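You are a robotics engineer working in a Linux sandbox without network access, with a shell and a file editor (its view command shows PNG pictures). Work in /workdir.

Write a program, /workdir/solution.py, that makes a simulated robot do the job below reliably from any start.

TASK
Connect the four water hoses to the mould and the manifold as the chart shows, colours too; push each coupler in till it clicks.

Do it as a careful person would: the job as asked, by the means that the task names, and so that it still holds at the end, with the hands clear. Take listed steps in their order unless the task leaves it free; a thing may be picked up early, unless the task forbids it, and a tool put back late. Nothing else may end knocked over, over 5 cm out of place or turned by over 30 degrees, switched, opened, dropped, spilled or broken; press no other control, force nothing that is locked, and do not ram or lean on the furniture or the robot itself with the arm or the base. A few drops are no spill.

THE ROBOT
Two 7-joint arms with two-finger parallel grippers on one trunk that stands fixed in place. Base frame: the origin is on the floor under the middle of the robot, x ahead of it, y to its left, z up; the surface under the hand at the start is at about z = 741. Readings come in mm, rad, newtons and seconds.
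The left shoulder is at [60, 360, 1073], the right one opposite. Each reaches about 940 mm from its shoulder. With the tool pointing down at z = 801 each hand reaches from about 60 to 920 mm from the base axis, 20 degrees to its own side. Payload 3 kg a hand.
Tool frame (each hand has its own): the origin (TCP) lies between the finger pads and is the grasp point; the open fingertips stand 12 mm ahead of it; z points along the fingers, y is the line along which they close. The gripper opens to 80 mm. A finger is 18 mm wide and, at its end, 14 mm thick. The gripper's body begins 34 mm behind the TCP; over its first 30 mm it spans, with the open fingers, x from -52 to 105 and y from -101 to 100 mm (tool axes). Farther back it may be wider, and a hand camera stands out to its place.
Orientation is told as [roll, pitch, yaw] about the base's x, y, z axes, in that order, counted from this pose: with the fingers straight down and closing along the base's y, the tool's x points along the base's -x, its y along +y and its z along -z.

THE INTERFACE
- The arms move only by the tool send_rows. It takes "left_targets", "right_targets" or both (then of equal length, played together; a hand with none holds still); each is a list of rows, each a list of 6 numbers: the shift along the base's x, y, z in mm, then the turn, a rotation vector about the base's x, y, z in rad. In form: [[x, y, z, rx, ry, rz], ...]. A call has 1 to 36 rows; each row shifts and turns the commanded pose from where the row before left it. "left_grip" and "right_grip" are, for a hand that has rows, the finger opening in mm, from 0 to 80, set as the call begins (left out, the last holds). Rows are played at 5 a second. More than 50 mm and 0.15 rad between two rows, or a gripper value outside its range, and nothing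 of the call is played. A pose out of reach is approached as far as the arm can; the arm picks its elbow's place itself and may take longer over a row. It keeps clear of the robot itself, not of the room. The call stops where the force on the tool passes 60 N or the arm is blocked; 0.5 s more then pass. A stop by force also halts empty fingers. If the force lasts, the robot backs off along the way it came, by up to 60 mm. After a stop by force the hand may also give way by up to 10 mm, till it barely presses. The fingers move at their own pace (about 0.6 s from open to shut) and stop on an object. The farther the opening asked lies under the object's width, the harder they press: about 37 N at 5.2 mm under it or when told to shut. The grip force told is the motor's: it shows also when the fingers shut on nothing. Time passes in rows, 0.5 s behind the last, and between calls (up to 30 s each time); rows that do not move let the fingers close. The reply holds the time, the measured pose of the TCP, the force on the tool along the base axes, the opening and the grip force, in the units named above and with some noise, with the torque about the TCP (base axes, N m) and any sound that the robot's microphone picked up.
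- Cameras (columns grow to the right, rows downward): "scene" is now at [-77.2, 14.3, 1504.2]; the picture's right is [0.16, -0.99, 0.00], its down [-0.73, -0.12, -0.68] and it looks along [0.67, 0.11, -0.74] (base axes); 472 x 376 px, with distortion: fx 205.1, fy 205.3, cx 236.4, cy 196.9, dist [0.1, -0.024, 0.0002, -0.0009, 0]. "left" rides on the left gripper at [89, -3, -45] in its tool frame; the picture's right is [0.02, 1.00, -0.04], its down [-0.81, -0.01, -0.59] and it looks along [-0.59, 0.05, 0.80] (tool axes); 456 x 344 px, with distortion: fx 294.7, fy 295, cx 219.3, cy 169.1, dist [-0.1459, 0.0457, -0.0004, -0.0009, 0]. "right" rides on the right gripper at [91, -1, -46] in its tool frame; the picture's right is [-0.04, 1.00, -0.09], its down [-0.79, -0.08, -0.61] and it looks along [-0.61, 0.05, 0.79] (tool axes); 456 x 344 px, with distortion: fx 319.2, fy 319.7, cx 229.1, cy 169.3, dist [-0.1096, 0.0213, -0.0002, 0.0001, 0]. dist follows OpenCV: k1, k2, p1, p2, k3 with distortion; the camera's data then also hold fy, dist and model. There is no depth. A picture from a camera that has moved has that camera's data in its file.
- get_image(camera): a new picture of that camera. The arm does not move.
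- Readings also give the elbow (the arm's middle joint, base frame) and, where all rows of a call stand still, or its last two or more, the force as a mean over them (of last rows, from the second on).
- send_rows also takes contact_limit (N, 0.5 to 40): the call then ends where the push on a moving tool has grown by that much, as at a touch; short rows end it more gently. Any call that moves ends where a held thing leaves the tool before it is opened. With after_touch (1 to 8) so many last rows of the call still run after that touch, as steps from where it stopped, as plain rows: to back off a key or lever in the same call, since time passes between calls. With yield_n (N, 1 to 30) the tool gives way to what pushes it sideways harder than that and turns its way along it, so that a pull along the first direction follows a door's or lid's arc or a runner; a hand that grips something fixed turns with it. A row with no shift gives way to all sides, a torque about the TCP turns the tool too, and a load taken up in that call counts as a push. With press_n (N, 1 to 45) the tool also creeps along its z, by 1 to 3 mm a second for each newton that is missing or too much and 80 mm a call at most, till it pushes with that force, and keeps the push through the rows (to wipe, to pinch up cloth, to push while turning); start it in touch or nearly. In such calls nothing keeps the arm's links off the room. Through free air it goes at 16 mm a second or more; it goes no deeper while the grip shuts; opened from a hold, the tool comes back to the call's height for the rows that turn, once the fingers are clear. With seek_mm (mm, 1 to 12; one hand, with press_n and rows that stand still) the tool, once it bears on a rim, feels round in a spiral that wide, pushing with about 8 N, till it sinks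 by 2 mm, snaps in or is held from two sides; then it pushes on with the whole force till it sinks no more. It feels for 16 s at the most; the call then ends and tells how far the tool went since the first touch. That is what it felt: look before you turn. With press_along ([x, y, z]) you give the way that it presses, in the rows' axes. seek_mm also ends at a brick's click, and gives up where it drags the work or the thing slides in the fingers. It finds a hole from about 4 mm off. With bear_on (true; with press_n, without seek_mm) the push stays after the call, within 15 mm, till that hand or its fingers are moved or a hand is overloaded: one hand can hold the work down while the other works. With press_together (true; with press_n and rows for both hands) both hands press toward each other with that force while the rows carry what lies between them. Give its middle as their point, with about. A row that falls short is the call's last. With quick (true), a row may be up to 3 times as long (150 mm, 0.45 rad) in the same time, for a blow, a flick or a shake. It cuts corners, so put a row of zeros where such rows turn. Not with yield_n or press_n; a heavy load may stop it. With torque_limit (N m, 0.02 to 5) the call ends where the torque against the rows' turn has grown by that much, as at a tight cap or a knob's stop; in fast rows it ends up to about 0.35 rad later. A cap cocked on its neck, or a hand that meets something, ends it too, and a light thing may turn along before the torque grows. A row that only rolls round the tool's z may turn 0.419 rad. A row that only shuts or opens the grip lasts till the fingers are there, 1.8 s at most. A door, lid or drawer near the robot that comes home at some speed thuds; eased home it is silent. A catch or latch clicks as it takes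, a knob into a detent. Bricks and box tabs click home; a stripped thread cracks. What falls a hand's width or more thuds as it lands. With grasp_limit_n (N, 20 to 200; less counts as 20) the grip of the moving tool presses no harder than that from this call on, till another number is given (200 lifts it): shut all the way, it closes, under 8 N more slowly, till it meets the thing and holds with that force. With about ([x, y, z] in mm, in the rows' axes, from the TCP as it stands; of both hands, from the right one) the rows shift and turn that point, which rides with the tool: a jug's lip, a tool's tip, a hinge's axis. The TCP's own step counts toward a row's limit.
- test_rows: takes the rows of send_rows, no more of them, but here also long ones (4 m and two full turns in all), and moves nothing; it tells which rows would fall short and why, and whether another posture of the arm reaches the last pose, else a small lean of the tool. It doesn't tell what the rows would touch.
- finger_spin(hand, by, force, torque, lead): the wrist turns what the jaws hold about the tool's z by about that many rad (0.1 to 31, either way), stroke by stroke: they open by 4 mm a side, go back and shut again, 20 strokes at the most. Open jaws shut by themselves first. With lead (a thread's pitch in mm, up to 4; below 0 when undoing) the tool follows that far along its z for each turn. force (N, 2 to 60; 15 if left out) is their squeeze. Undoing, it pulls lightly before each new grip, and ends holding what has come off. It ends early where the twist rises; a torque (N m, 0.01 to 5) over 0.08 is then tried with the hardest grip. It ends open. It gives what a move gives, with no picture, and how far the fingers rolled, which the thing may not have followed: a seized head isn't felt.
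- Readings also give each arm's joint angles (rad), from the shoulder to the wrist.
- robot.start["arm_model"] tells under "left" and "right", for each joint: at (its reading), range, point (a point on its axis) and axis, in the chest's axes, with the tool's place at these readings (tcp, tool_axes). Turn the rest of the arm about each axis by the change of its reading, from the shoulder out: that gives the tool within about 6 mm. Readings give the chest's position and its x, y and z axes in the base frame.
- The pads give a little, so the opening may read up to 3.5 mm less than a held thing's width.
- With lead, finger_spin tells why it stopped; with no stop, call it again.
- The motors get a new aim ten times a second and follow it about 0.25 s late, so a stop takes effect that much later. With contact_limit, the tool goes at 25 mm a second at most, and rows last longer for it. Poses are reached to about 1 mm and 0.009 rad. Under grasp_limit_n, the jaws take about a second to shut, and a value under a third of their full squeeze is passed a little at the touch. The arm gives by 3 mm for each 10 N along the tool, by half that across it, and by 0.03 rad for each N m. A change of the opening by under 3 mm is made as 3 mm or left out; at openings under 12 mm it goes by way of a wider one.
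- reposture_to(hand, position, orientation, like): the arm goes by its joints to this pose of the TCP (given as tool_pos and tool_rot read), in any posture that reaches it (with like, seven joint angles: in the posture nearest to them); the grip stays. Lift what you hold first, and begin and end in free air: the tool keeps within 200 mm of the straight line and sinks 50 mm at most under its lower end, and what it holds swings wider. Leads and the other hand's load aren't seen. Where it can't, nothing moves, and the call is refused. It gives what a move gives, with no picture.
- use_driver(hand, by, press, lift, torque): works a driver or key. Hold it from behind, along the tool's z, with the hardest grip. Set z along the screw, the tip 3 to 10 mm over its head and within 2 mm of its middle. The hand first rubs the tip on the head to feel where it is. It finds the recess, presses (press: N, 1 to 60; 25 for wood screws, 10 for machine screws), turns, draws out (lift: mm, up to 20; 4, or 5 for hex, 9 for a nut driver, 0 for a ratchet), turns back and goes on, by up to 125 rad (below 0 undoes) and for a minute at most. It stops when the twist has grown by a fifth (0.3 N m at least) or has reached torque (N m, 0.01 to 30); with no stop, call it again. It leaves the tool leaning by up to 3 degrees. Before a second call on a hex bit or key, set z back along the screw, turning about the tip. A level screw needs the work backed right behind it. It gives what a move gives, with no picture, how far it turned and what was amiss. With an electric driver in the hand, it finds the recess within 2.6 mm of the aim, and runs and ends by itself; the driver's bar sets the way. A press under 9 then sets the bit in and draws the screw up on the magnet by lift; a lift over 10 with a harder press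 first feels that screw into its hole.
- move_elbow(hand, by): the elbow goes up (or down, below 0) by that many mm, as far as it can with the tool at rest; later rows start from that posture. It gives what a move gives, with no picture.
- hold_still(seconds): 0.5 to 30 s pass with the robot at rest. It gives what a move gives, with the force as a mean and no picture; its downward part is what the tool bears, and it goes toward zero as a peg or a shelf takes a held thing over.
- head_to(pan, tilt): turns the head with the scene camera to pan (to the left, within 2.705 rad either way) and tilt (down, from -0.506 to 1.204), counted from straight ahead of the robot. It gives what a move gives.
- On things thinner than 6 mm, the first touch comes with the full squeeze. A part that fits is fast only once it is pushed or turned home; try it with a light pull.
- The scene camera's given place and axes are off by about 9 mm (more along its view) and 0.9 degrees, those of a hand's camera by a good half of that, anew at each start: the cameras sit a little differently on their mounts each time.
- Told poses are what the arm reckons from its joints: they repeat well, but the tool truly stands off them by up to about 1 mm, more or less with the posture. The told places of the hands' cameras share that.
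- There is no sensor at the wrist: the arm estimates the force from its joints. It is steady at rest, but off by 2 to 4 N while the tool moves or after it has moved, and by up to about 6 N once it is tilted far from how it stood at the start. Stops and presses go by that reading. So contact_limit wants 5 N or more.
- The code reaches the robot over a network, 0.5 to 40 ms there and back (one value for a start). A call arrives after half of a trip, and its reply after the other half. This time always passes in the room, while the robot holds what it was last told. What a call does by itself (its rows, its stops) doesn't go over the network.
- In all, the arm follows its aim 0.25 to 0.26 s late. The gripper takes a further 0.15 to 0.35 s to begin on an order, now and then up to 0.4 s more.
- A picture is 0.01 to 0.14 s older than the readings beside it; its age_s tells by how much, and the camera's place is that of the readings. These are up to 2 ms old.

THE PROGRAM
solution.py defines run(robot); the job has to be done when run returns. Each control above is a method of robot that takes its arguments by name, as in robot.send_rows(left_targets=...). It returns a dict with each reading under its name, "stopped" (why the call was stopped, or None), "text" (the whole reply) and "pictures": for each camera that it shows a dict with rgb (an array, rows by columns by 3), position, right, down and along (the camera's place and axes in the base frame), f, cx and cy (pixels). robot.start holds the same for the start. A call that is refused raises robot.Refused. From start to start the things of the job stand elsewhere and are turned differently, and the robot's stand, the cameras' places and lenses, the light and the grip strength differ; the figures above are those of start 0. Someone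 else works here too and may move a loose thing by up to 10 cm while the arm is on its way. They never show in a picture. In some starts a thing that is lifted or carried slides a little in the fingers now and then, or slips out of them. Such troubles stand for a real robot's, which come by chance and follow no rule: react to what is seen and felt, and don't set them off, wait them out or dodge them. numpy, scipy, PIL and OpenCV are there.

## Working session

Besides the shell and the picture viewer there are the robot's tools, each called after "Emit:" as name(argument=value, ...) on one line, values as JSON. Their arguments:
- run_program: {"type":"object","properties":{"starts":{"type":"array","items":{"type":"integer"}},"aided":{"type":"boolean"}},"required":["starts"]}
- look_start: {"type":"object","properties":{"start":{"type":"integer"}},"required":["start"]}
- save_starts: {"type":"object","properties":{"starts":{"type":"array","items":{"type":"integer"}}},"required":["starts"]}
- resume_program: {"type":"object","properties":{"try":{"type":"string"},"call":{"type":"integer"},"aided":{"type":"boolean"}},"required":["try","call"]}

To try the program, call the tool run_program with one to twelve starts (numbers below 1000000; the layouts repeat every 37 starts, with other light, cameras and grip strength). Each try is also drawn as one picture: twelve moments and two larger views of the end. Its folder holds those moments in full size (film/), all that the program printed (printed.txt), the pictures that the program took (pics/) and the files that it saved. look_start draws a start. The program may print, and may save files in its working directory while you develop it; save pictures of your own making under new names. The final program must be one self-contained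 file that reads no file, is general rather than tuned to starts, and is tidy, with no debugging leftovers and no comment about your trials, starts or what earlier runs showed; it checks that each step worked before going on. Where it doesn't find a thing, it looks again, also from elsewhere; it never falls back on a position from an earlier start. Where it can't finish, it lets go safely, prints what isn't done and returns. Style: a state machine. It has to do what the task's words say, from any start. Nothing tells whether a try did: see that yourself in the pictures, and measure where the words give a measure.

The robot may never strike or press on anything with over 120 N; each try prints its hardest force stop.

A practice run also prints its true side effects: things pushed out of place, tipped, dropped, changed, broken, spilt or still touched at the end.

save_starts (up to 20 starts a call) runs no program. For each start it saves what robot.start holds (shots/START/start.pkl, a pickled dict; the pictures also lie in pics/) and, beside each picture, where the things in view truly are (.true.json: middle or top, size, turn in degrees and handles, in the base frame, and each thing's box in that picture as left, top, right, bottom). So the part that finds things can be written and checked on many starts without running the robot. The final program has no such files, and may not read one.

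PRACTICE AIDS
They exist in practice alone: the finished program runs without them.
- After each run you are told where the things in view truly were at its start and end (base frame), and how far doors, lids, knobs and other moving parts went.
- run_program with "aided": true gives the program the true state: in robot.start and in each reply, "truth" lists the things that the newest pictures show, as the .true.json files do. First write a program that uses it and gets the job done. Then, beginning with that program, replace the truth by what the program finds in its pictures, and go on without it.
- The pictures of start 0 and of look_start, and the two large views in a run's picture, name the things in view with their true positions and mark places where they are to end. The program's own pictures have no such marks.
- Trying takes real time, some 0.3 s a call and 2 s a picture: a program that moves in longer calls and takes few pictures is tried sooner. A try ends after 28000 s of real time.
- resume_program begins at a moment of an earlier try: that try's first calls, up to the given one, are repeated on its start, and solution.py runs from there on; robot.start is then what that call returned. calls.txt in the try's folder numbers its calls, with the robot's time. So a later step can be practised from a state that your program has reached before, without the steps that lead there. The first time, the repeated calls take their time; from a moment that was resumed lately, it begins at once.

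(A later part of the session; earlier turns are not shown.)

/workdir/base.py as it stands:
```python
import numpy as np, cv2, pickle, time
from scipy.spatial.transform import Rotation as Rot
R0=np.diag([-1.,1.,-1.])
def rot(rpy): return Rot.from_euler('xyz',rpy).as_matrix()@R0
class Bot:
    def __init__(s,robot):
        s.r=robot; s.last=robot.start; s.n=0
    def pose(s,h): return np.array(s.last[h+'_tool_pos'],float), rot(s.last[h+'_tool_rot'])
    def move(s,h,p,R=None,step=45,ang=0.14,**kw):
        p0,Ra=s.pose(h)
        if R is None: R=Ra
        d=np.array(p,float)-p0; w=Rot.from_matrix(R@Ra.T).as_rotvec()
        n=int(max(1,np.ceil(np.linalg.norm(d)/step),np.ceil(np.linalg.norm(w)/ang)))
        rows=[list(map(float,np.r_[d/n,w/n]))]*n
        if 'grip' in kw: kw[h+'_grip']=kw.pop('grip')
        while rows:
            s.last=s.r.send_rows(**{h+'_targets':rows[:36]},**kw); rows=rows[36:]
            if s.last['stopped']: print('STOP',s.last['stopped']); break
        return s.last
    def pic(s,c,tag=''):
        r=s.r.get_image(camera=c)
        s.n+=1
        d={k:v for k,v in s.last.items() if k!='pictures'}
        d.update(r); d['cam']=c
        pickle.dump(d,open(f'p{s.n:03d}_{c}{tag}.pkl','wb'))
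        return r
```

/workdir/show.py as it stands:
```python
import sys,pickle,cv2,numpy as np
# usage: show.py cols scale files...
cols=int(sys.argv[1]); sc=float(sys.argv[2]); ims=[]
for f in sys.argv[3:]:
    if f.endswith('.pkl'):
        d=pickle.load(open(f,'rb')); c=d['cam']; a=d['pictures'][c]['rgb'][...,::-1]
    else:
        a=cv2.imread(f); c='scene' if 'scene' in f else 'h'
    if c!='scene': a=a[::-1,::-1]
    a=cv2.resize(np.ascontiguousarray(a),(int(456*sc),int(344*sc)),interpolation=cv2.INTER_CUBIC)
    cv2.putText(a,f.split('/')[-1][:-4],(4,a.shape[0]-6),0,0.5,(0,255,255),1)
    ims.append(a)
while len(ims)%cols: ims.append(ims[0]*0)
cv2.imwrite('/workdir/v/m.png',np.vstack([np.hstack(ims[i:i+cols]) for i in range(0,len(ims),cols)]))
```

```bash
cd /workdir; sed "s/\['stopped', 'text', 'truth', 'pictures'\]//" runs/004_start0/printed.txt | cut -c1-260 | grep -v '^push' | head -48; python3 show.py 4 1.0 $(ls runs/004_start0/p*.pkl | head -12)
```

```text
down 4.5 [700.7, 461.7, 755.7] [0.003, -0.229, 0.14] F [1.7, 0.6, -0.5] T [0.13, 0.21, -0.1] w 36.5 [] 
shut 5.8 [700.7, 461.7, 755.8] [0.003, -0.229, 0.14] F [1.6, 0.6, -0.2] T [0.15, 0.21, -0.12] w 18.9 [] 
up 6.8 [701.7, 461.1, 815.1] [-0.005, -0.225, 0.141] F [1.0, -0.1, -2.6] T [0.07, 0.03, -0.02] w 18.9 [] 
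pre 12.7 [654.6, 270.6, 796.9] [0.005, -0.234, -0.002] F [0.8, -0.8, -1.0] T [0.07, 0.06, -0.04] w 18.9 [] 
[('blue', [595.0, 289.0, 749.0], 7.0, 90), ('blue', [683.0, -149.0, 749.0], -164.0, 90), ('red ', [646.0, 145.0, 749.0], 13.0, 90), ('red ', [576.0, -290.0, 750.0], 176.0, 85), ('blac', [658.0, 270.0, 791.0], -90.0, 90), ('blac', [579.0, 339.0, 749.0], -10.0, 
STOP stopped in row 9 (left hand): the force on the tool changed by as much as was asked; the commanded pose now lies on the row's line, as far along as the tool got
touch 15.0 [667.7, 270.2, 797.1] [0.004, -0.23, -0.004] F [0.5, -0.6, -3.1] T [0.2, 0.01, 0.1] w 18.9 ["stopped in row 9 (left hand): the force on the tool changed by as much as was asked; the commanded pose now lies on the row's line, as far along as the tool
[('blue', [595.0, 289.0, 749.0], 7.0, 90), ('blue', [683.0, -149.0, 749.0], -164.0, 90), ('red ', [646.0, 145.0, 749.0], 13.0, 90), ('red ', [576.0, -290.0, 750.0], 176.0, 85), ('blac', [671.0, 270.0, 791.0], -90.0, 90), ('blac', [578.0, 340.0, 749.0], -4.0, 9
[('blue', [595.0, 289.0, 749.0], 7.0, 90), ('blue', [683.0, -149.0, 749.0], -164.0, 90), ('red ', [646.0, 145.0, 749.0], 13.0, 90), ('red ', [576.0, -290.0, 750.0], 176.0, 85), ('blac', [673.0, 269.0, 788.0], -90.0, 93), ('blac', [578.0, 340.0, 749.0], -3.0, 9
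back 28.5 [669.0, 269.6, 794.4] [0.003, -0.248, -0.003] F [-18.2, -0.6, -3.2] T [-0.07, -0.93, -0.21] w 18.9 [] 
open 30.1 [669.1, 269.8, 794.4] [0.004, -0.25, -0.004] F [0.2, 0.4, -1.6] T [-0.07, 0.04, -0.08] w 29.8 [] 
[('blue', [595.0, 289.0, 749.0], 7.0, 90), ('blue', [683.0, -149.0, 749.0], -164.0, 90), ('red ', [646.0, 145.0, 749.0], 13.0, 90), ('red ', [576.0, -290.0, 750.0], 176.0, 85), ('blac', [644.0, 277.0, 752.0], -79.0, 80), ('blac', [568.0, 340.0, 749.0], 0.0, 90
[('blue', [595.0, 289.0, 749.0], 7.0, 90), ('blue', [683.0, -149.0, 749.0], -164.0, 90), ('red ', [646.0, 145.0, 749.0], 13.0, 90), ('red ', [576.0, -290.0, 750.0], 176.0, 85), ('blac', [644.0, 277.0, 752.0], -79.0, 80), ('blac', [568.0, 340.0, 749.0], 0.0, 90
[('blue', [595.0, 289.0, 749.0], 7.0, 90), ('blue', [683.0, -149.0, 749.0], -164.0, 90), ('red ', [646.0, 145.0, 749.0], 13.0, 90), ('red ', [576.0, -290.0, 750.0], 176.0, 85), ('blac', [644.0, 277.0, 752.0], -79.0, 80), ('blac', [568.0, 340.0, 749.0], 0.0, 90
down 37.0 [645.5, -254.8, 754.8] [0.003, -0.229, -0.225] F [1.0, 1.5, 2.6] T [-0.3, 0.11, -0.04] w 35.9 [] 
shut 38.3 [646.2, -253.5, 755.6] [0.003, -0.229, -0.225] F [2.1, 2.2, 0.2] T [-0.26, 0.15, -0.07] w 18.9 [] 
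up 39.2 [645.7, -254.9, 814.9] [0.0, -0.223, -0.234] F [-0.4, 0.2, -1.6] T [0.08, -0.16, -0.07] w 18.9 [] 
pre 46.9 [568.6, 213.4, 815.5] [-0.002, -0.227, -0.005] F [0.2, -0.7, -2.8] T [-0.01, -0.21, -0.01] w 18.9 [] 
[('blue', [595.0, 289.0, 749.0], 7.0, 90), ('blue', [683.0, -149.0, 749.0], -164.0, 90), ('red ', [656.0, 100.0, 750.0], -109.0, 86), ('red ', [461.0, 49.0, 750.0], -133.0, 85), ('blac', [644.0, 277.0, 752.0], -79.0, 80), ('blac', [568.0, 340.0, 749.0], 0.0, 9
touch 59.8 [568.6, 213.4, 815.6] [-0.002, -0.227, -0.005] F [0.3, -0.8, -2.8] T [0.02, -0.2, -0.05] w 18.9 [] 
[('blue', [595.0, 289.0, 749.0], 7.0, 90), ('blue', [683.0, -149.0, 749.0], -164.0, 90), ('red ', [656.0, 100.0, 750.0], -109.0, 86), ('red ', [461.0, 49.0, 750.0], -133.0, 85), ('blac', [644.0, 277.0, 752.0], -79.0, 80), ('blac', [568.0, 340.0, 749.0], 0.0, 9
[('blue', [595.0, 289.0, 749.0], 7.0, 90), ('blue', [683.0, -149.0, 749.0], -164.0, 90), ('red ', [656.0, 100.0, 750.0], -109.0, 86), ('red ', [461.0, 49.0, 750.0], -133.0, 85), ('blac', [644.0, 277.0, 752.0], -79.0, 80), ('blac', [568.0, 340.0, 749.0], 0.0, 9
back 73.6 [561.3, 213.7, 816.0] [-0.002, -0.227, -0.005] F [3.0, 0.5, -2.7] T [0.03, 0.1, 0.06] w 18.9 [] 
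open 74.7 [561.3, 213.8, 816.3] [-0.002, -0.227, -0.005] F [3.1, 0.8, -2.0] T [0.02, 0.1, 0.04] w 29.8 [] 
[('blue', [595.0, 289.0, 749.0], 15.0, 90), ('blue', [683.0, -148.0, 749.0], -164.0, 90), ('red ', [656.0, 100.0, 750.0], -111.0, 86), ('red ', [450.0, 39.0, 750.0], -133.0, 87), ('blac', [645.0, 276.0, 752.0], -79.0, 79), ('blac', [568.0, 340.0, 749.0], 2.0, 
[('blue', [595.0, 289.0, 749.0], 15.0, 90), ('blue', [683.0, -148.0, 749.0], -164.0, 90), ('red ', [656.0, 100.0, 750.0], -111.0, 86), ('red ', [450.0, 39.0, 750.0], -133.0, 87), ('blac', [645.0, 276.0, 752.0], -79.0, 79), ('blac', [568.0, 340.0, 749.0], 2.0, 
[('blue', [595.0, 289.0, 749.0], 15.0, 90), ('red ', [656.0, 100.0, 750.0], -111.0, 86), ('red ', [450.0, 39.0, 750.0], -133.0, 87), ('blac', [645.0, 276.0, 752.0], -79.0, 79), ('blac', [568.0, 340.0, 749.0], 2.0, 90), ('blac', [586.0, 206.0, 750.0], -50.0, 86
down 79.0 [589.1, 269.7, 1013.9] [0.002, -0.227, -0.002] F [1.5, -0.1, -0.3] T [0.01, 0.24, -0.04] w 35.8 [] 
shut 80.2 [589.1, 269.8, 1013.9] [0.002, -0.227, -0.002] F [1.4, -0.2, -0.5] T [0.01, 0.23, -0.04] w 0.0 [] 
up 81.0 [589.1, 269.8, 1013.9] [0.002, -0.227, -0.002] F [1.3, -0.1, -0.4] T [0.0, 0.23, -0.04] w 0.0 [] 
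pre 83.9 [586.9, 271.6, 995.6] [0.002, -0.227, -0.002] F [1.1, 0.3, -0.7] T [0.09, 0.18, 0.03] w 0.0 [] 
[('blue', [595.0, 289.0, 749.0], 15.0, 90), ('red ', [656.0, 100.0, 750.0], -111.0, 86), ('red ', [450.0, 39.0, 750.0], -133.0, 87), ('blac', [645.0, 276.0, 752.0], -79.0, 79), ('blac', [568.0, 340.0, 749.0], 2.0, 90), ('blac', [586.0, 206.0, 750.0], -50.0, 86
touch 112.5 [587.0, 270.4, 994.6] [0.002, -0.227, -0.002] F [1.9, 0.0, -0.5] T [0.15, 0.07, -0.13] w 0.0 [] 
[('blue', [595.0, 289.0, 749.0], 15.0, 90), ('red ', [656.0, 100.0, 750.0], -111.0, 86), ('red ', [450.0, 39.0, 750.0], -133.0, 87), ('blac', [645.0, 276.0, 752.0], -79.0, 79), ('blac', [568.0, 340.0, 749.0], 2.0, 90), ('blac', [586.0, 206.0, 750.0], -50.0, 86
[('blue', [595.0, 289.0, 749.0], 15.0, 90), ('red ', [656.0, 100.0, 750.0], -111.0, 86), ('red ', [450.0, 39.0, 750.0], -133.0, 87), ('blac', [645.0, 276.0, 752.0], -79.0, 79), ('blac', [568.0, 340.0, 749.0], 2.0, 90), ('blac', [586.0, 206.0, 750.0], -50.0, 86
back 126.0 [587.1, 270.5, 994.6] [0.002, -0.227, -0.002] F [1.9, -0.1, -0.7] T [0.16, 0.06, -0.14] w 0.0 [] 
open 127.1 [587.1, 270.5, 994.6] [0.002, -0.227, -0.002] F [2.1, -0.1, -0.6] T [0.15, 0.09, -0.13] w 30.0 [] 
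[('blue', [595.0, 289.0, 749.0], 15.0, 90), ('red ', [656.0, 100.0, 750.0], -111.0, 86), ('red ', [450.0, 39.0, 750.0], -133.0, 87), ('blac', [645.0, 276.0, 752.0], -79.0, 79), ('blac', [568.0, 340.0, 749.0], 2.0, 90), ('blac', [586.0, 206.0, 750.0], -50.0, 86
[('blue', [595.0, 289.0, 749.0], 15.0, 90), ('blue', [683.0, -148.0, 749.0], -164.0, 90), ('red ', [656.0, 100.0, 750.0], -111.0, 86), ('red ', [450.0, 39.0, 750.0], -133.0, 87), ('blac', [645.0, 276.0, 752.0], -79.0, 79), ('blac', [568.0, 340.0, 749.0], 2.0, 
[('blue', [595.0, 289.0, 749.0], 15.0, 90), ('blue', [683.0, -148.0, 749.0], -164.0, 90), ('red ', [656.0, 100.0, 750.0], -111.0, 86), ('red ', [450.0, 39.0, 750.0], -133.0, 87), ('blac', [645.0, 276.0, 752.0], -79.0, 79), ('blac', [568.0, 340.0, 749.0], 2.0, 
```

View /workdir/v/m.png

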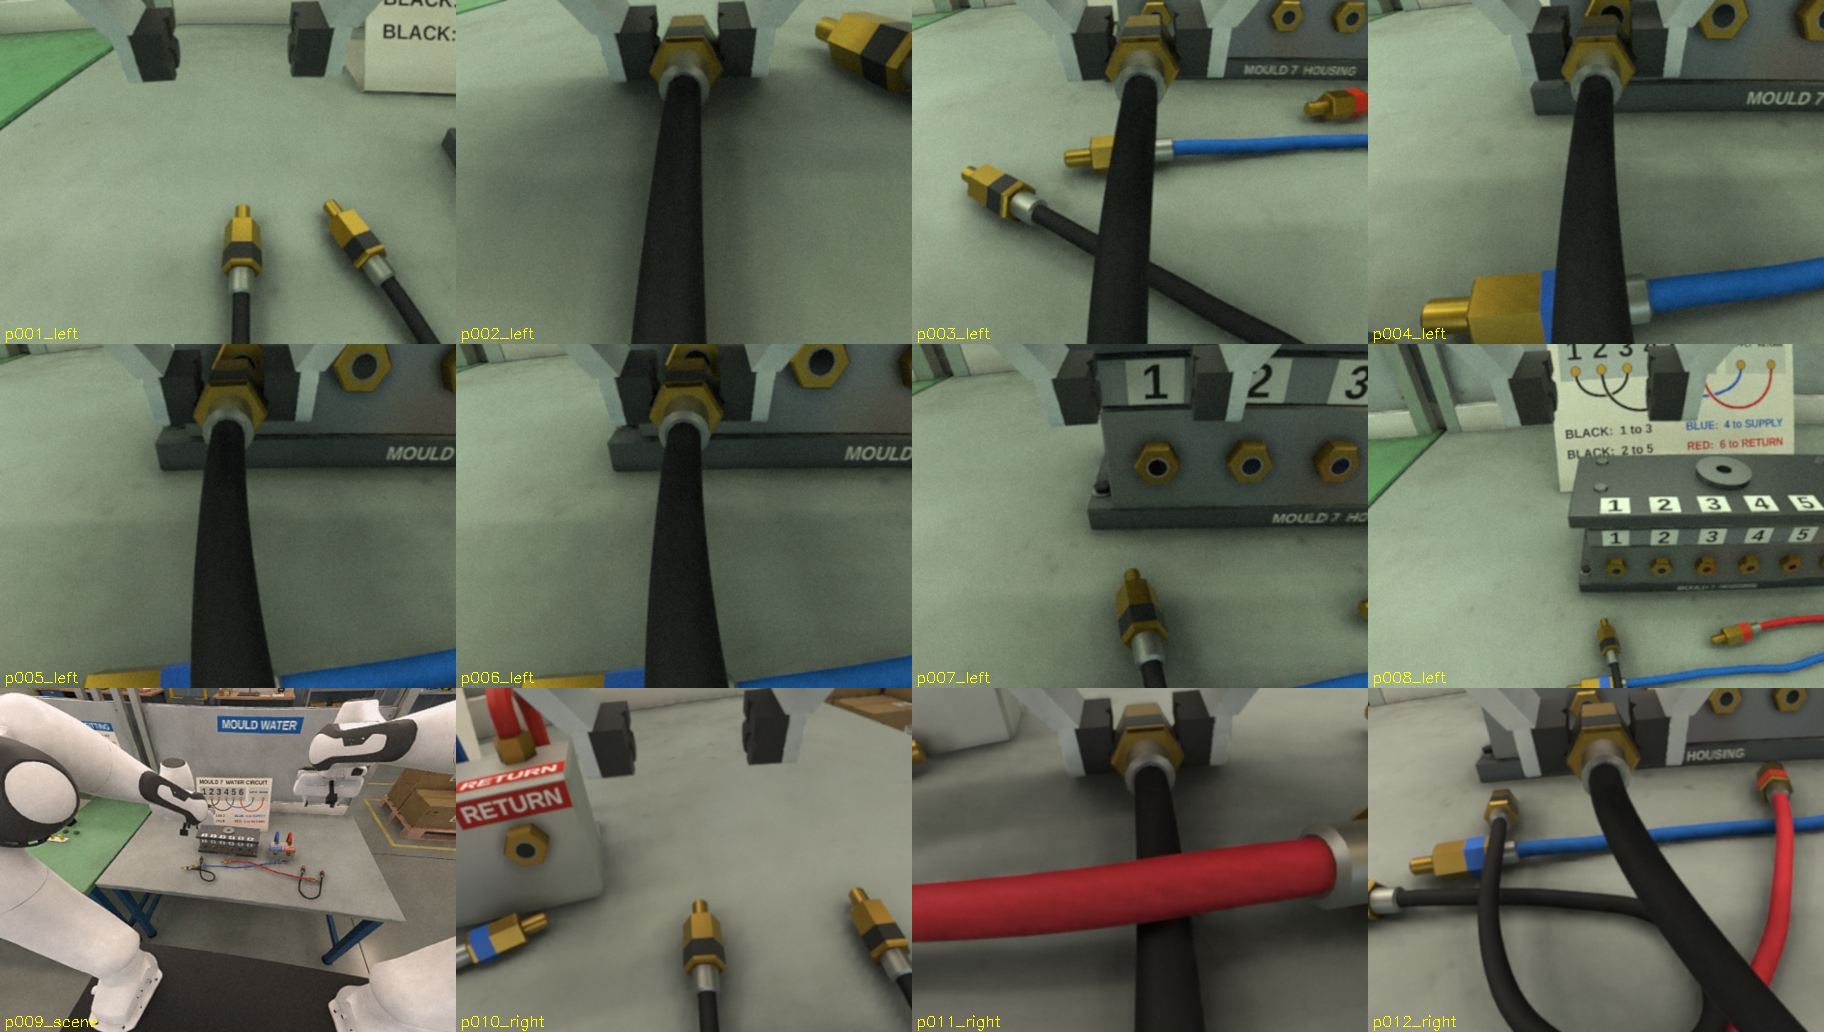

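```bash
cd /workdir; sed "s/\['stopped', 'text', 'truth', 'pictures'\]//" runs/004_start0/printed.txt | cut -c1-260 | grep '^push' | head -10
cat >> base.py <<'E'
def brief(b,h,tag):
    r=b.last
    extra=[l for l in r['text'].split('\n') if not l.startswith(('left_','right_','chest','head','clock','left joints','right joints'))]
    print(tag,r['clock'],r[h+'_tool_pos'],r[h+'_tool_rot'],'F',r[h+'_force'],'T',r[h+'_wrist_torque'],'w',r[h+'_width'],extra, {k:r[k] for k in r if not k.startswith(('left','right','chest','head','clock','stopped','text','truth','pictures'))})
def truth(b,cam='scene',near=None):
    r=b.pic(cam)
    T=[t for t in r['truth'] if 'coupler' in t['name']] if isinstance(r['truth'],list) else [t for t in r['truth']['things'] if 'coupler' in t['name']]
    if near is not None: T=sorted(T,key=lambda t:np.linalg.norm(np.array(t['centre'])-b.pose(near)[0]))[:1]
    print('  ',[(t['name'][:4],t['centre'],t['yaw'],t['tilt']) for t in T])
    return T
E
cat base.py > solution.py; cat >> solution.py <<'E'
P=np.radians(13)
def plug(b,h,c,head,port,err=(0,0)):
    R=rot([0,-P,head]); d=np.array([np.cos(head),np.sin(head),0])
    g=np.array([c[0],c[1],755.7])-3*d
    b.move(h,g+[0,0,100],R,grip=36); b.pic(h)
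    b.move(h,g+[0,0,20],R)
    b.move(h,g,R,contact_limit=8)
    b.move(h,g,R,grip=0); brief(b,h,'shut'); b.pic(h)
    b.move(h,g+[0,0,60],R)
    R=rot([0,-P,0]); port=np.array(port)+[0,err[0],err[1]]
    b.move(h,[port[0]-130,g[1],port[2]+25],R,step=25)
    b.move(h,port+[-130,0,25],R,step=25); b.pic(h)
    b.move(h,port+[-40,0,6],R,step=25); 
    b.move(h,port+[-30,0,6],R,step=25); brief(b,h,'pre'); truth(b,h,h)
    b.last=b.r.send_rows(**{h+'_targets':[[0]*6]*3},press_n=20,seek_mm=5,press_along=[1,0,0]); brief(b,h,'seek'); truth(b,h,h)
    for i in range(12):
        b.last=b.r.send_rows(**{h+'_targets':[[2,0,0,0,0,0],[0]*6,[0]*6]}); brief(b,h,'push')
        if b.last[h+'_force'][0]<-45: break
    truth(b,h,h)
    for i in range(12):
        b.last=b.r.send_rows(**{h+'_targets':[[-3,0,0,0,0,0],[0]*6,[0]*6]}); brief(b,h,'back')
        if b.last[h+'_force'][0]>6: break
    truth(b,h,h)
    b.last=b.r.send_rows(**{h+'_targets':[[0]*6],h+'_grip':30}); brief(b,h,'open')
    p,_=b.pose(h)
    b.move(h,p+[-15,0,50]); truth(b,h,h)
    b.move(h,p+[-80,0,220]); return truth(b,h)
def run(robot):
    b=Bot(robot)
    T=plug(b,'left',[595,289],np.radians(97),[693.7,125,791.3])
    T=plug(b,'left',[704,462],np.radians(8),[694.5,270,791])
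    print('\n'*1500)
E
```

```text
push 16.1 [667.9, 270.2, 796.9] [0.003, -0.234, -0.004] F [-3.3, -0.7, -2.0] T [0.18, -0.26, 0.12] w 18.9 [] 
push 17.3 [668.0, 270.2, 796.8] [0.003, -0.235, -0.004] F [-5.4, -0.4, -1.3] T [0.06, -0.38, 0.11] w 18.9 [] 
push 18.4 [668.5, 269.9, 796.3] [0.001, -0.244, -0.002] F [-11.8, 1.4, 0.8] T [0.1, -0.66, 0.0] w 18.9 [] 
push 19.5 [668.7, 269.8, 796.1] [0.002, -0.249, -0.002] F [-16.5, 1.0, 0.2] T [-0.14, -0.96, -0.14] w 18.9 [] 
push 20.7 [668.9, 269.8, 796.0] [0.002, -0.253, -0.002] F [-19.7, 1.1, 1.1] T [-0.2, -1.26, -0.04] w 18.9 [] 
push 21.8 [669.4, 270.2, 796.0] [0.002, -0.258, -0.002] F [-22.7, 1.6, 1.2] T [-0.31, -1.52, -0.1] w 18.9 [] 
push 22.9 [669.7, 270.2, 795.8] [0.002, -0.264, -0.002] F [-25.5, 0.7, 2.0] T [-0.36, -1.65, -0.05] w 18.9 [] 
push 24.1 [669.9, 270.2, 795.6] [0.003, -0.267, -0.003] F [-29.5, 0.4, 1.2] T [-0.02, -1.81, -0.07] w 18.9 [] 
push 25.2 [669.7, 269.9, 794.8] [0.003, -0.267, -0.003] F [-35.0, 0.4, -0.8] T [0.41, -1.91, 0.29] w 18.9 [] 
push 26.3 [669.6, 269.5, 794.0] [0.003, -0.265, -0.004] F [-39.7, 1.4, -1.1] T [-0.32, -2.28, -0.04] w 18.9 [] 
```

Emit:
run_program(starts=[0], aided=true)

```text
start 0: the program ran to its end; ended at 115 s after 84 calls; force stops 0; side effects: none; picture: runs/005_start0/film.png
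truly, at the start (base frame, mm): blue water hose middle [627.0, 68.0, 746.0]; blue hose coupler middle [595.0, 289.0, 749.0], turned 7.0 degrees; blue hose coupler middle [683.0, -149.0, 749.0], turned -164.0 degrees; red water hose middle [622.0, -71.0, 752.0]; red hose coupler middle [646.0, 145.0, 749.0], turned 13.0 degrees; red hose coupler middle [576.0, -290.0, 750.0], turned 176.0 degrees; black water hose middle [605.0, 400.0, 746.0]; black hose coupler middle [704.0, 462.0, 749.0], turned -82.0 degrees; black hose coupler middle [717.0, 402.0, 749.0], turned -62.0 degrees; black water hose middle [530.0, -274.0, 746.0]; black hose coupler middle [649.0, -255.0, 749.0], turned -103.0 degrees; black hose coupler middle [628.0, -343.0, 749.0], turned -103.0 degrees
truly, at the end (base frame, mm): blue water hose middle [537.0, 55.0, 751.0]; blue hose coupler middle [668.0, 124.0, 752.0], turned -97.0 degrees; blue hose coupler middle [639.0, -45.0, 749.0], turned -97.0 degrees; red water hose middle [595.0, -67.0, 753.0]; red hose coupler middle [643.0, 151.0, 749.0], turned -15.0 degrees; red hose coupler middle [576.0, -289.0, 750.0], turned 176.0 degrees; black water hose middle [538.0, 240.0, 749.0]; black hose coupler middle [630.0, 281.0, 750.0], turned -78.0 degrees; black hose coupler middle [569.0, 341.0, 749.0], turned -6.0 degrees; black water hose middle [530.0, -274.0, 746.0]; black hose coupler middle [649.0, -255.0, 749.0], turned -103.0 degrees; black hose coupler middle [628.0, -343.0, 749.0], turned -103.0 degrees
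.4, 267.5, 803.2] [-0.038, -0.225, 0.014] F [2.5, 0.6, -1.3] T [0.08, 0.24, -0.13] w 18.9 [] {}
back 109.5 [656.4, 267.6, 803.8] [-0.038, -0.225, 0.014] F [0.6, -0.3, -0.6] T [0.21, 0.13, -0.02] w 18.9 [] {}
back 110.6 [653.7, 268.2, 803.3] [-0.038, -0.225, 0.014] F [0.3, -0.4, -0.9] T [0.11, 0.03, -0.05] w 18.9 [] {}
back 111.8 [650.1, 267.8, 804.1] [-0.038, -0.225, 0.014] F [1.9, -0.2, -1.6] T [0.14, 0.2, -0.15] w 18.9 [] {}
   [('blac', [653.0, 268.0, 798.0], -90.0, 91)]
open 112.9 [650.1, 267.8, 804.1] [-0.038, -0.225, 0.014] F [2.1, -0.3, -1.2] T [0.14, 0.21, -0.15] w 29.8 [] {}
   [('blac', [630.0, 281.0, 750.0], -78.0, 85)]
   [('blue', [668.0, 124.0, 752.0], -97.0, 77), ('blue', [639.0, -45.0, 749.0], -97.0, 90), ('red ', [643.0, 151.0, 749.0], -15.0, 90), ('red ', [576.0, -289.0, 750.0], 176.0, 85), ('blac', [630.0, 281.0, 750.0], -78.0, 85), ('blac', [569.0, 341.0, 749.0], -6.0, 90), ('blac', [649.0, -255.0, 749.0], -103.0, 90), ('blac', [628.0, -343.0, 749.0], -103.0, 90)]
```

```bash
cd /workdir; grep . runs/005_start0/printed.txt | cut -c1-420
```

```text
shut 6.7 [595.7, 286.1, 755.3] [0.0, -0.228, 1.686] F [1.3, 2.1, -0.3] T [-0.14, 0.24, 0.09] w 18.9 [] {}
pre 15.2 [664.2, 125.5, 797.7] [0.0, -0.225, 0.002] F [1.6, 0.2, -1.3] T [-0.02, 0.09, -0.09] w 18.9 [] {}
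   [('blue', [668.0, 125.0, 792.0], -89.0, 90)]
seek 32.5 [667.6, 127.4, 803.2] [0.003, -0.234, 0.0] F [-7.8, 4.5, -4.9] T [-0.08, -0.31, -0.19] w 18.9 ['the left tool went since the first touch: [-0.1, 2.1, 5.8]'] {'the left tool went since the first touch': [-0.1, 2.1, 5.8]}
   [('blue', [671.0, 127.0, 797.0], -89.0, 90)]
push 33.7 [668.0, 127.4, 802.9] [0.004, -0.239, -0.002] F [-11.8, 6.1, -3.8] T [-0.3, -0.46, -0.37] w 18.9 [] {}
push 34.8 [668.5, 127.0, 802.4] [0.0, -0.25, -0.002] F [-18.0, 7.7, -3.0] T [-0.42, -0.91, -0.27] w 18.9 [] {}
push 35.9 [668.7, 127.0, 802.2] [0.0, -0.253, -0.002] F [-22.3, 7.6, -2.4] T [-0.38, -1.14, -0.16] w 18.9 [] {}
push 37.1 [669.3, 127.2, 802.2] [-0.002, -0.262, -0.001] F [-28.1, 8.7, -2.4] T [-0.67, -1.49, -0.26] w 18.9 [] {}
push 38.2 [669.4, 127.1, 802.1] [-0.002, -0.264, 0.0] F [-34.2, 9.0, -2.7] T [-0.31, -1.74, -0.12] w 18.9 [] {}
push 39.3 [669.6, 126.7, 801.7] [0.002, -0.267, -0.002] F [-37.7, 7.8, -2.4] T [0.02, -2.19, 0.05] w 18.9 [] {}
push 40.5 [669.7, 126.4, 801.6] [0.002, -0.269, -0.002] F [-43.4, 7.1, -4.4] T [0.13, -2.32, 0.14] w 18.9 [] {}
push 41.6 [669.7, 126.2, 801.6] [0.0, -0.27, -0.002] F [-53.1, 12.5, 4.8] T [-0.9, -2.82, -0.34] w 18.9 [] {}
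   [('blue', [673.0, 126.0, 796.0], -89.0, 93)]
back 42.7 [669.7, 126.1, 801.7] [0.0, -0.269, -0.002] F [-40.8, 7.7, -5.7] T [0.15, -2.19, 0.02] w 18.9 [] {}
back 43.9 [669.6, 126.0, 801.8] [0.0, -0.267, -0.002] F [-33.3, 6.8, -2.2] T [-0.06, -1.66, 0.1] w 18.9 [] {}
back 45.0 [668.9, 125.6, 802.3] [0.0, -0.258, -0.002] F [-26.6, 6.3, -2.0] T [-0.26, -1.32, 0.11] w 18.9 [] {}
back 46.1 [668.5, 125.8, 802.6] [0.001, -0.248, -0.002] F [-17.6, 3.6, -5.3] T [-0.1, -0.97, 0.02] w 18.9 [] {}
back 47.3 [667.9, 126.1, 802.9] [0.004, -0.237, -0.003] F [-11.8, 1.8, -6.6] T [0.07, -0.64, -0.05] w 18.9 [] {}
back 48.4 [667.4, 125.8, 803.9] [0.007, -0.229, -0.002] F [-3.6, 1.2, -5.9] T [0.03, -0.07, -0.05] w 18.9 [] {}
back 49.5 [665.5, 124.3, 806.2] [0.005, -0.229, -0.002] F [0.4, 0.8, -1.8] T [0.0, 0.17, -0.09] w 18.9 [] {}
back 50.6 [662.6, 125.1, 806.1] [0.005, -0.229, -0.002] F [2.0, 0.2, -1.8] T [-0.03, 0.32, 0.07] w 18.9 [] {}
back 51.8 [659.6, 124.6, 805.9] [0.005, -0.229, -0.002] F [0.5, 0.5, -1.6] T [0.08, 0.12, 0.02] w 18.9 [] {}
back 52.9 [657.0, 124.3, 805.8] [0.005, -0.229, -0.002] F [0.3, 0.9, -2.8] T [0.08, -0.01, 0.0] w 18.9 [] {}
back 54.0 [653.5, 125.0, 806.0] [0.005, -0.229, -0.002] F [1.3, -1.0, -3.0] T [0.32, -0.04, 0.01] w 18.9 [] {}
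back 55.2 [650.7, 124.8, 806.4] [0.005, -0.229, -0.002] F [1.9, -0.4, -1.6] T [0.11, 0.23, 0.02] w 18.9 [] {}
   [('blue', [654.0, 125.0, 800.0], -90.0, 91)]
open 56.3 [650.6, 124.8, 806.4] [0.005, -0.229, -0.002] F [1.8, -0.3, -1.4] T [0.09, 0.22, 0.02] w 29.8 [] {}
   [('blue', [668.0, 124.0, 752.0], -97.0, 77)]
   [('blue', [668.0, 124.0, 752.0], -97.0, 77), ('blue', [639.0, -45.0, 749.0], -97.0, 90), ('red ', [643.0, 151.0, 749.0], -15.0, 90), ('red ', [576.0, -289.0, 750.0], 176.0, 85), ('blac', [704.0, 462.0, 749.0], -82.0, 90), ('blac', [717.0, 402.0, 749.0], -62.0, 90), ('blac', [649.0, -255.0, 749.0], -103.0, 90), ('blac', [628.0, -343.0, 749.0], -103.0, 90)]
shut 64.7 [701.4, 461.6, 754.9] [0.0, -0.225, 0.14] F [0.6, 0.1, -0.5] T [0.06, 0.13, 0.03] w 18.9 [] {}
pre 71.7 [664.2, 270.2, 797.3] [0.007, -0.227, 0.002] F [0.7, 0.0, -2.4] T [0.04, 0.03, -0.04] w 18.9 [] {}
   [('blac', [667.0, 270.0, 792.0], -90.0, 90)]
seek 89.1 [667.9, 267.4, 801.9] [-0.037, -0.234, 0.009] F [-6.0, -0.3, -3.7] T [0.01, -0.25, -0.28] w 18.9 ['the left tool went since the first touch: [-0.2, -3.5, 5.1]'] {'the left tool went since the first touch': [-0.2, -3.5, 5.1]}
   [('blac', [671.0, 267.0, 797.0], -90.0, 90)]
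push 90.3 [668.2, 267.4, 801.7] [-0.036, -0.239, 0.007] F [-11.4, 0.1, -2.8] T [0.11, -0.57, -0.24] w 18.9 [] {}
push 91.4 [668.9, 267.5, 801.5] [-0.037, -0.246, 0.007] F [-17.7, 0.5, -2.8] T [0.04, -0.92, -0.03] w 18.9 [] {}
push 92.5 [669.3, 267.4, 801.3] [-0.038, -0.253, 0.009] F [-22.0, 2.9, -2.7] T [-0.08, -1.2, -0.08] w 18.9 [] {}
push 93.7 [669.6, 267.1, 801.0] [-0.039, -0.262, 0.009] F [-27.9, 0.2, 0.1] T [-0.16, -1.56, -0.26] w 18.9 [] {}
push 94.8 [669.9, 267.1, 800.9] [-0.039, -0.265, 0.009] F [-32.5, 0.1, -0.4] T [0.31, -1.8, -0.03] w 18.9 [] {}
push 95.9 [670.2, 267.4, 800.4] [-0.037, -0.274, 0.009] F [-38.8, 0.9, -0.1] T [0.29, -2.21, 0.01] w 18.9 [] {}
push 97.0 [670.2, 267.4, 800.3] [-0.038, -0.272, 0.008] F [-42.4, 1.5, -2.1] T [-0.12, -2.33, -0.18] w 18.9 [] {}
push 98.2 [670.5, 267.3, 800.0] [-0.039, -0.276, 0.009] F [-49.2, 2.2, 0.9] T [-0.37, -3.03, -0.24] w 18.9 [] {}
   [('blac', [674.0, 267.0, 795.0], -90.0, 94)]
back 99.3 [670.3, 267.3, 800.0] [-0.038, -0.274, 0.009] F [-38.7, 0.4, -2.5] T [0.15, -2.33, -0.14] w 18.9 [] {}
back 100.5 [669.8, 267.1, 800.1] [-0.038, -0.267, 0.009] F [-31.9, -0.1, -1.5] T [-0.07, -1.92, -0.38] w 18.9 [] {}
back 101.6 [669.4, 267.5, 800.5] [-0.038, -0.257, 0.009] F [-24.1, 0.6, -1.2] T [-0.03, -1.33, -0.24] w 18.9 [] {}
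back 102.7 [668.5, 267.4, 801.3] [-0.037, -0.244, 0.007] F [-17.2, -0.2, -2.4] T [-0.06, -0.84, -0.32] w 18.9 [] {}
back 103.8 [668.1, 267.3, 801.6] [-0.037, -0.236, 0.008] F [-9.8, -2.2, -3.0] T [0.12, -0.55, -0.16] w 18.9 [] {}
back 105.0 [667.7, 267.3, 802.3] [-0.037, -0.227, 0.012] F [-2.6, -1.4, -3.7] T [0.22, -0.05, -0.14] w 18.9 [] {}
back 106.1 [665.6, 268.3, 803.6] [-0.038, -0.225, 0.014] F [2.1, -0.2, -2.3] T [0.04, 0.29, -0.16] w 18.9 [] {}
back 107.2 [662.8, 267.8, 803.2] [-0.038, -0.225, 0.014] F [2.0, -0.1, -2.2] T [0.1, 0.05, -0.19] w 18.9 [] {}
back 108.4 [659.4, 267.5, 803.2] [-0.038, -0.225, 0.014] F [2.5, 0.6, -1.3] T [0.08, 0.24, -0.13] w 18.9 [] {}
back 109.5 [656.4, 267.6, 803.8] [-0.038, -0.225, 0.014] F [0.6, -0.3, -0.6] T [0.21, 0.13, -0.02] w 18.9 [] {}
back 110.6 [653.7, 268.2, 803.3] [-0.038, -0.225, 0.014] F [0.3, -0.4, -0.9] T [0.11, 0.03, -0.05] w 18.9 [] {}
back 111.8 [650.1, 267.8, 804.1] [-0.038, -0.225, 0.014] F [1.9, -0.2, -1.6] T [0.14, 0.2, -0.15] w 18.9 [] {}
   [('blac', [653.0, 268.0, 798.0], -90.0, 91)]
open 112.9 [650.1, 267.8, 804.1] [-0.038, -0.225, 0.014] F [2.1, -0.3, -1.2] T [0.14, 0.21, -0.15] w 29.8 [] {}
   [('blac', [630.0, 281.0, 750.0], -78.0, 85)]
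   [('blue', [668.0, 124.0, 752.0], -97.0, 77), ('blue', [639.0, -45.0, 749.0], -97.0, 90), ('red ', [643.0, 151.0, 749.0], -15.0, 90), ('red ', [576.0, -289.0, 750.0], 176.0, 85), ('blac', [630.0, 281.0, 750.0], -78.0, 85), ('blac', [569.0, 341.0, 749.0], -6.0, 90), ('blac', [649.0, -255.0, 749.0], -103.0, 90), ('blac', [628.0, -343.0, 749.0], -103.0, 90)]
```

```bash
cd /workdir; cat base.py > solution.py; cat >> solution.py <<'E'
def run(robot):
    b=Bot(robot)
    D=np.radians
    for h,y0 in (('left',150),('right',-20)):
        for dx,dy,dz,ro,pi,ya in [(-90,0,130,0,-10,0),(-70,0,60,0,-13,0),(-50,60,35,0,-13,0),(-50,-60,35,0,-13,0),(-40,0,110,0,-13,0),(-110,70,90,0,-13,-35),(-110,-70,90,0,-13,35),(-70,0,90,25,-13,0),(-70,0,90,-25,-13,0),(-60,0,40,0,-35,0),(-70,0,130,0,15,0)]:
            b.move(h,[695+dx,y0+dy,791+dz],rot([D(ro),D(pi),D(ya)])); robot.hold_still(seconds=0.5); b.pic(h)
        b.move(h,[500,400 if h=='left' else -400,1100],rot([0,0,0]))
    print(robot.test_rows(left_targets=[[500,-300,-300,0,0,0]]))
    print(robot.test_rows(left_targets=[[100,-300,-300,0,0,0],[0,0,0,0,0,3.0]]))
    print(robot.test_rows(left_targets=[[100,-300,-300,0,0,0]]))
E
```

```text
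(no output)
```

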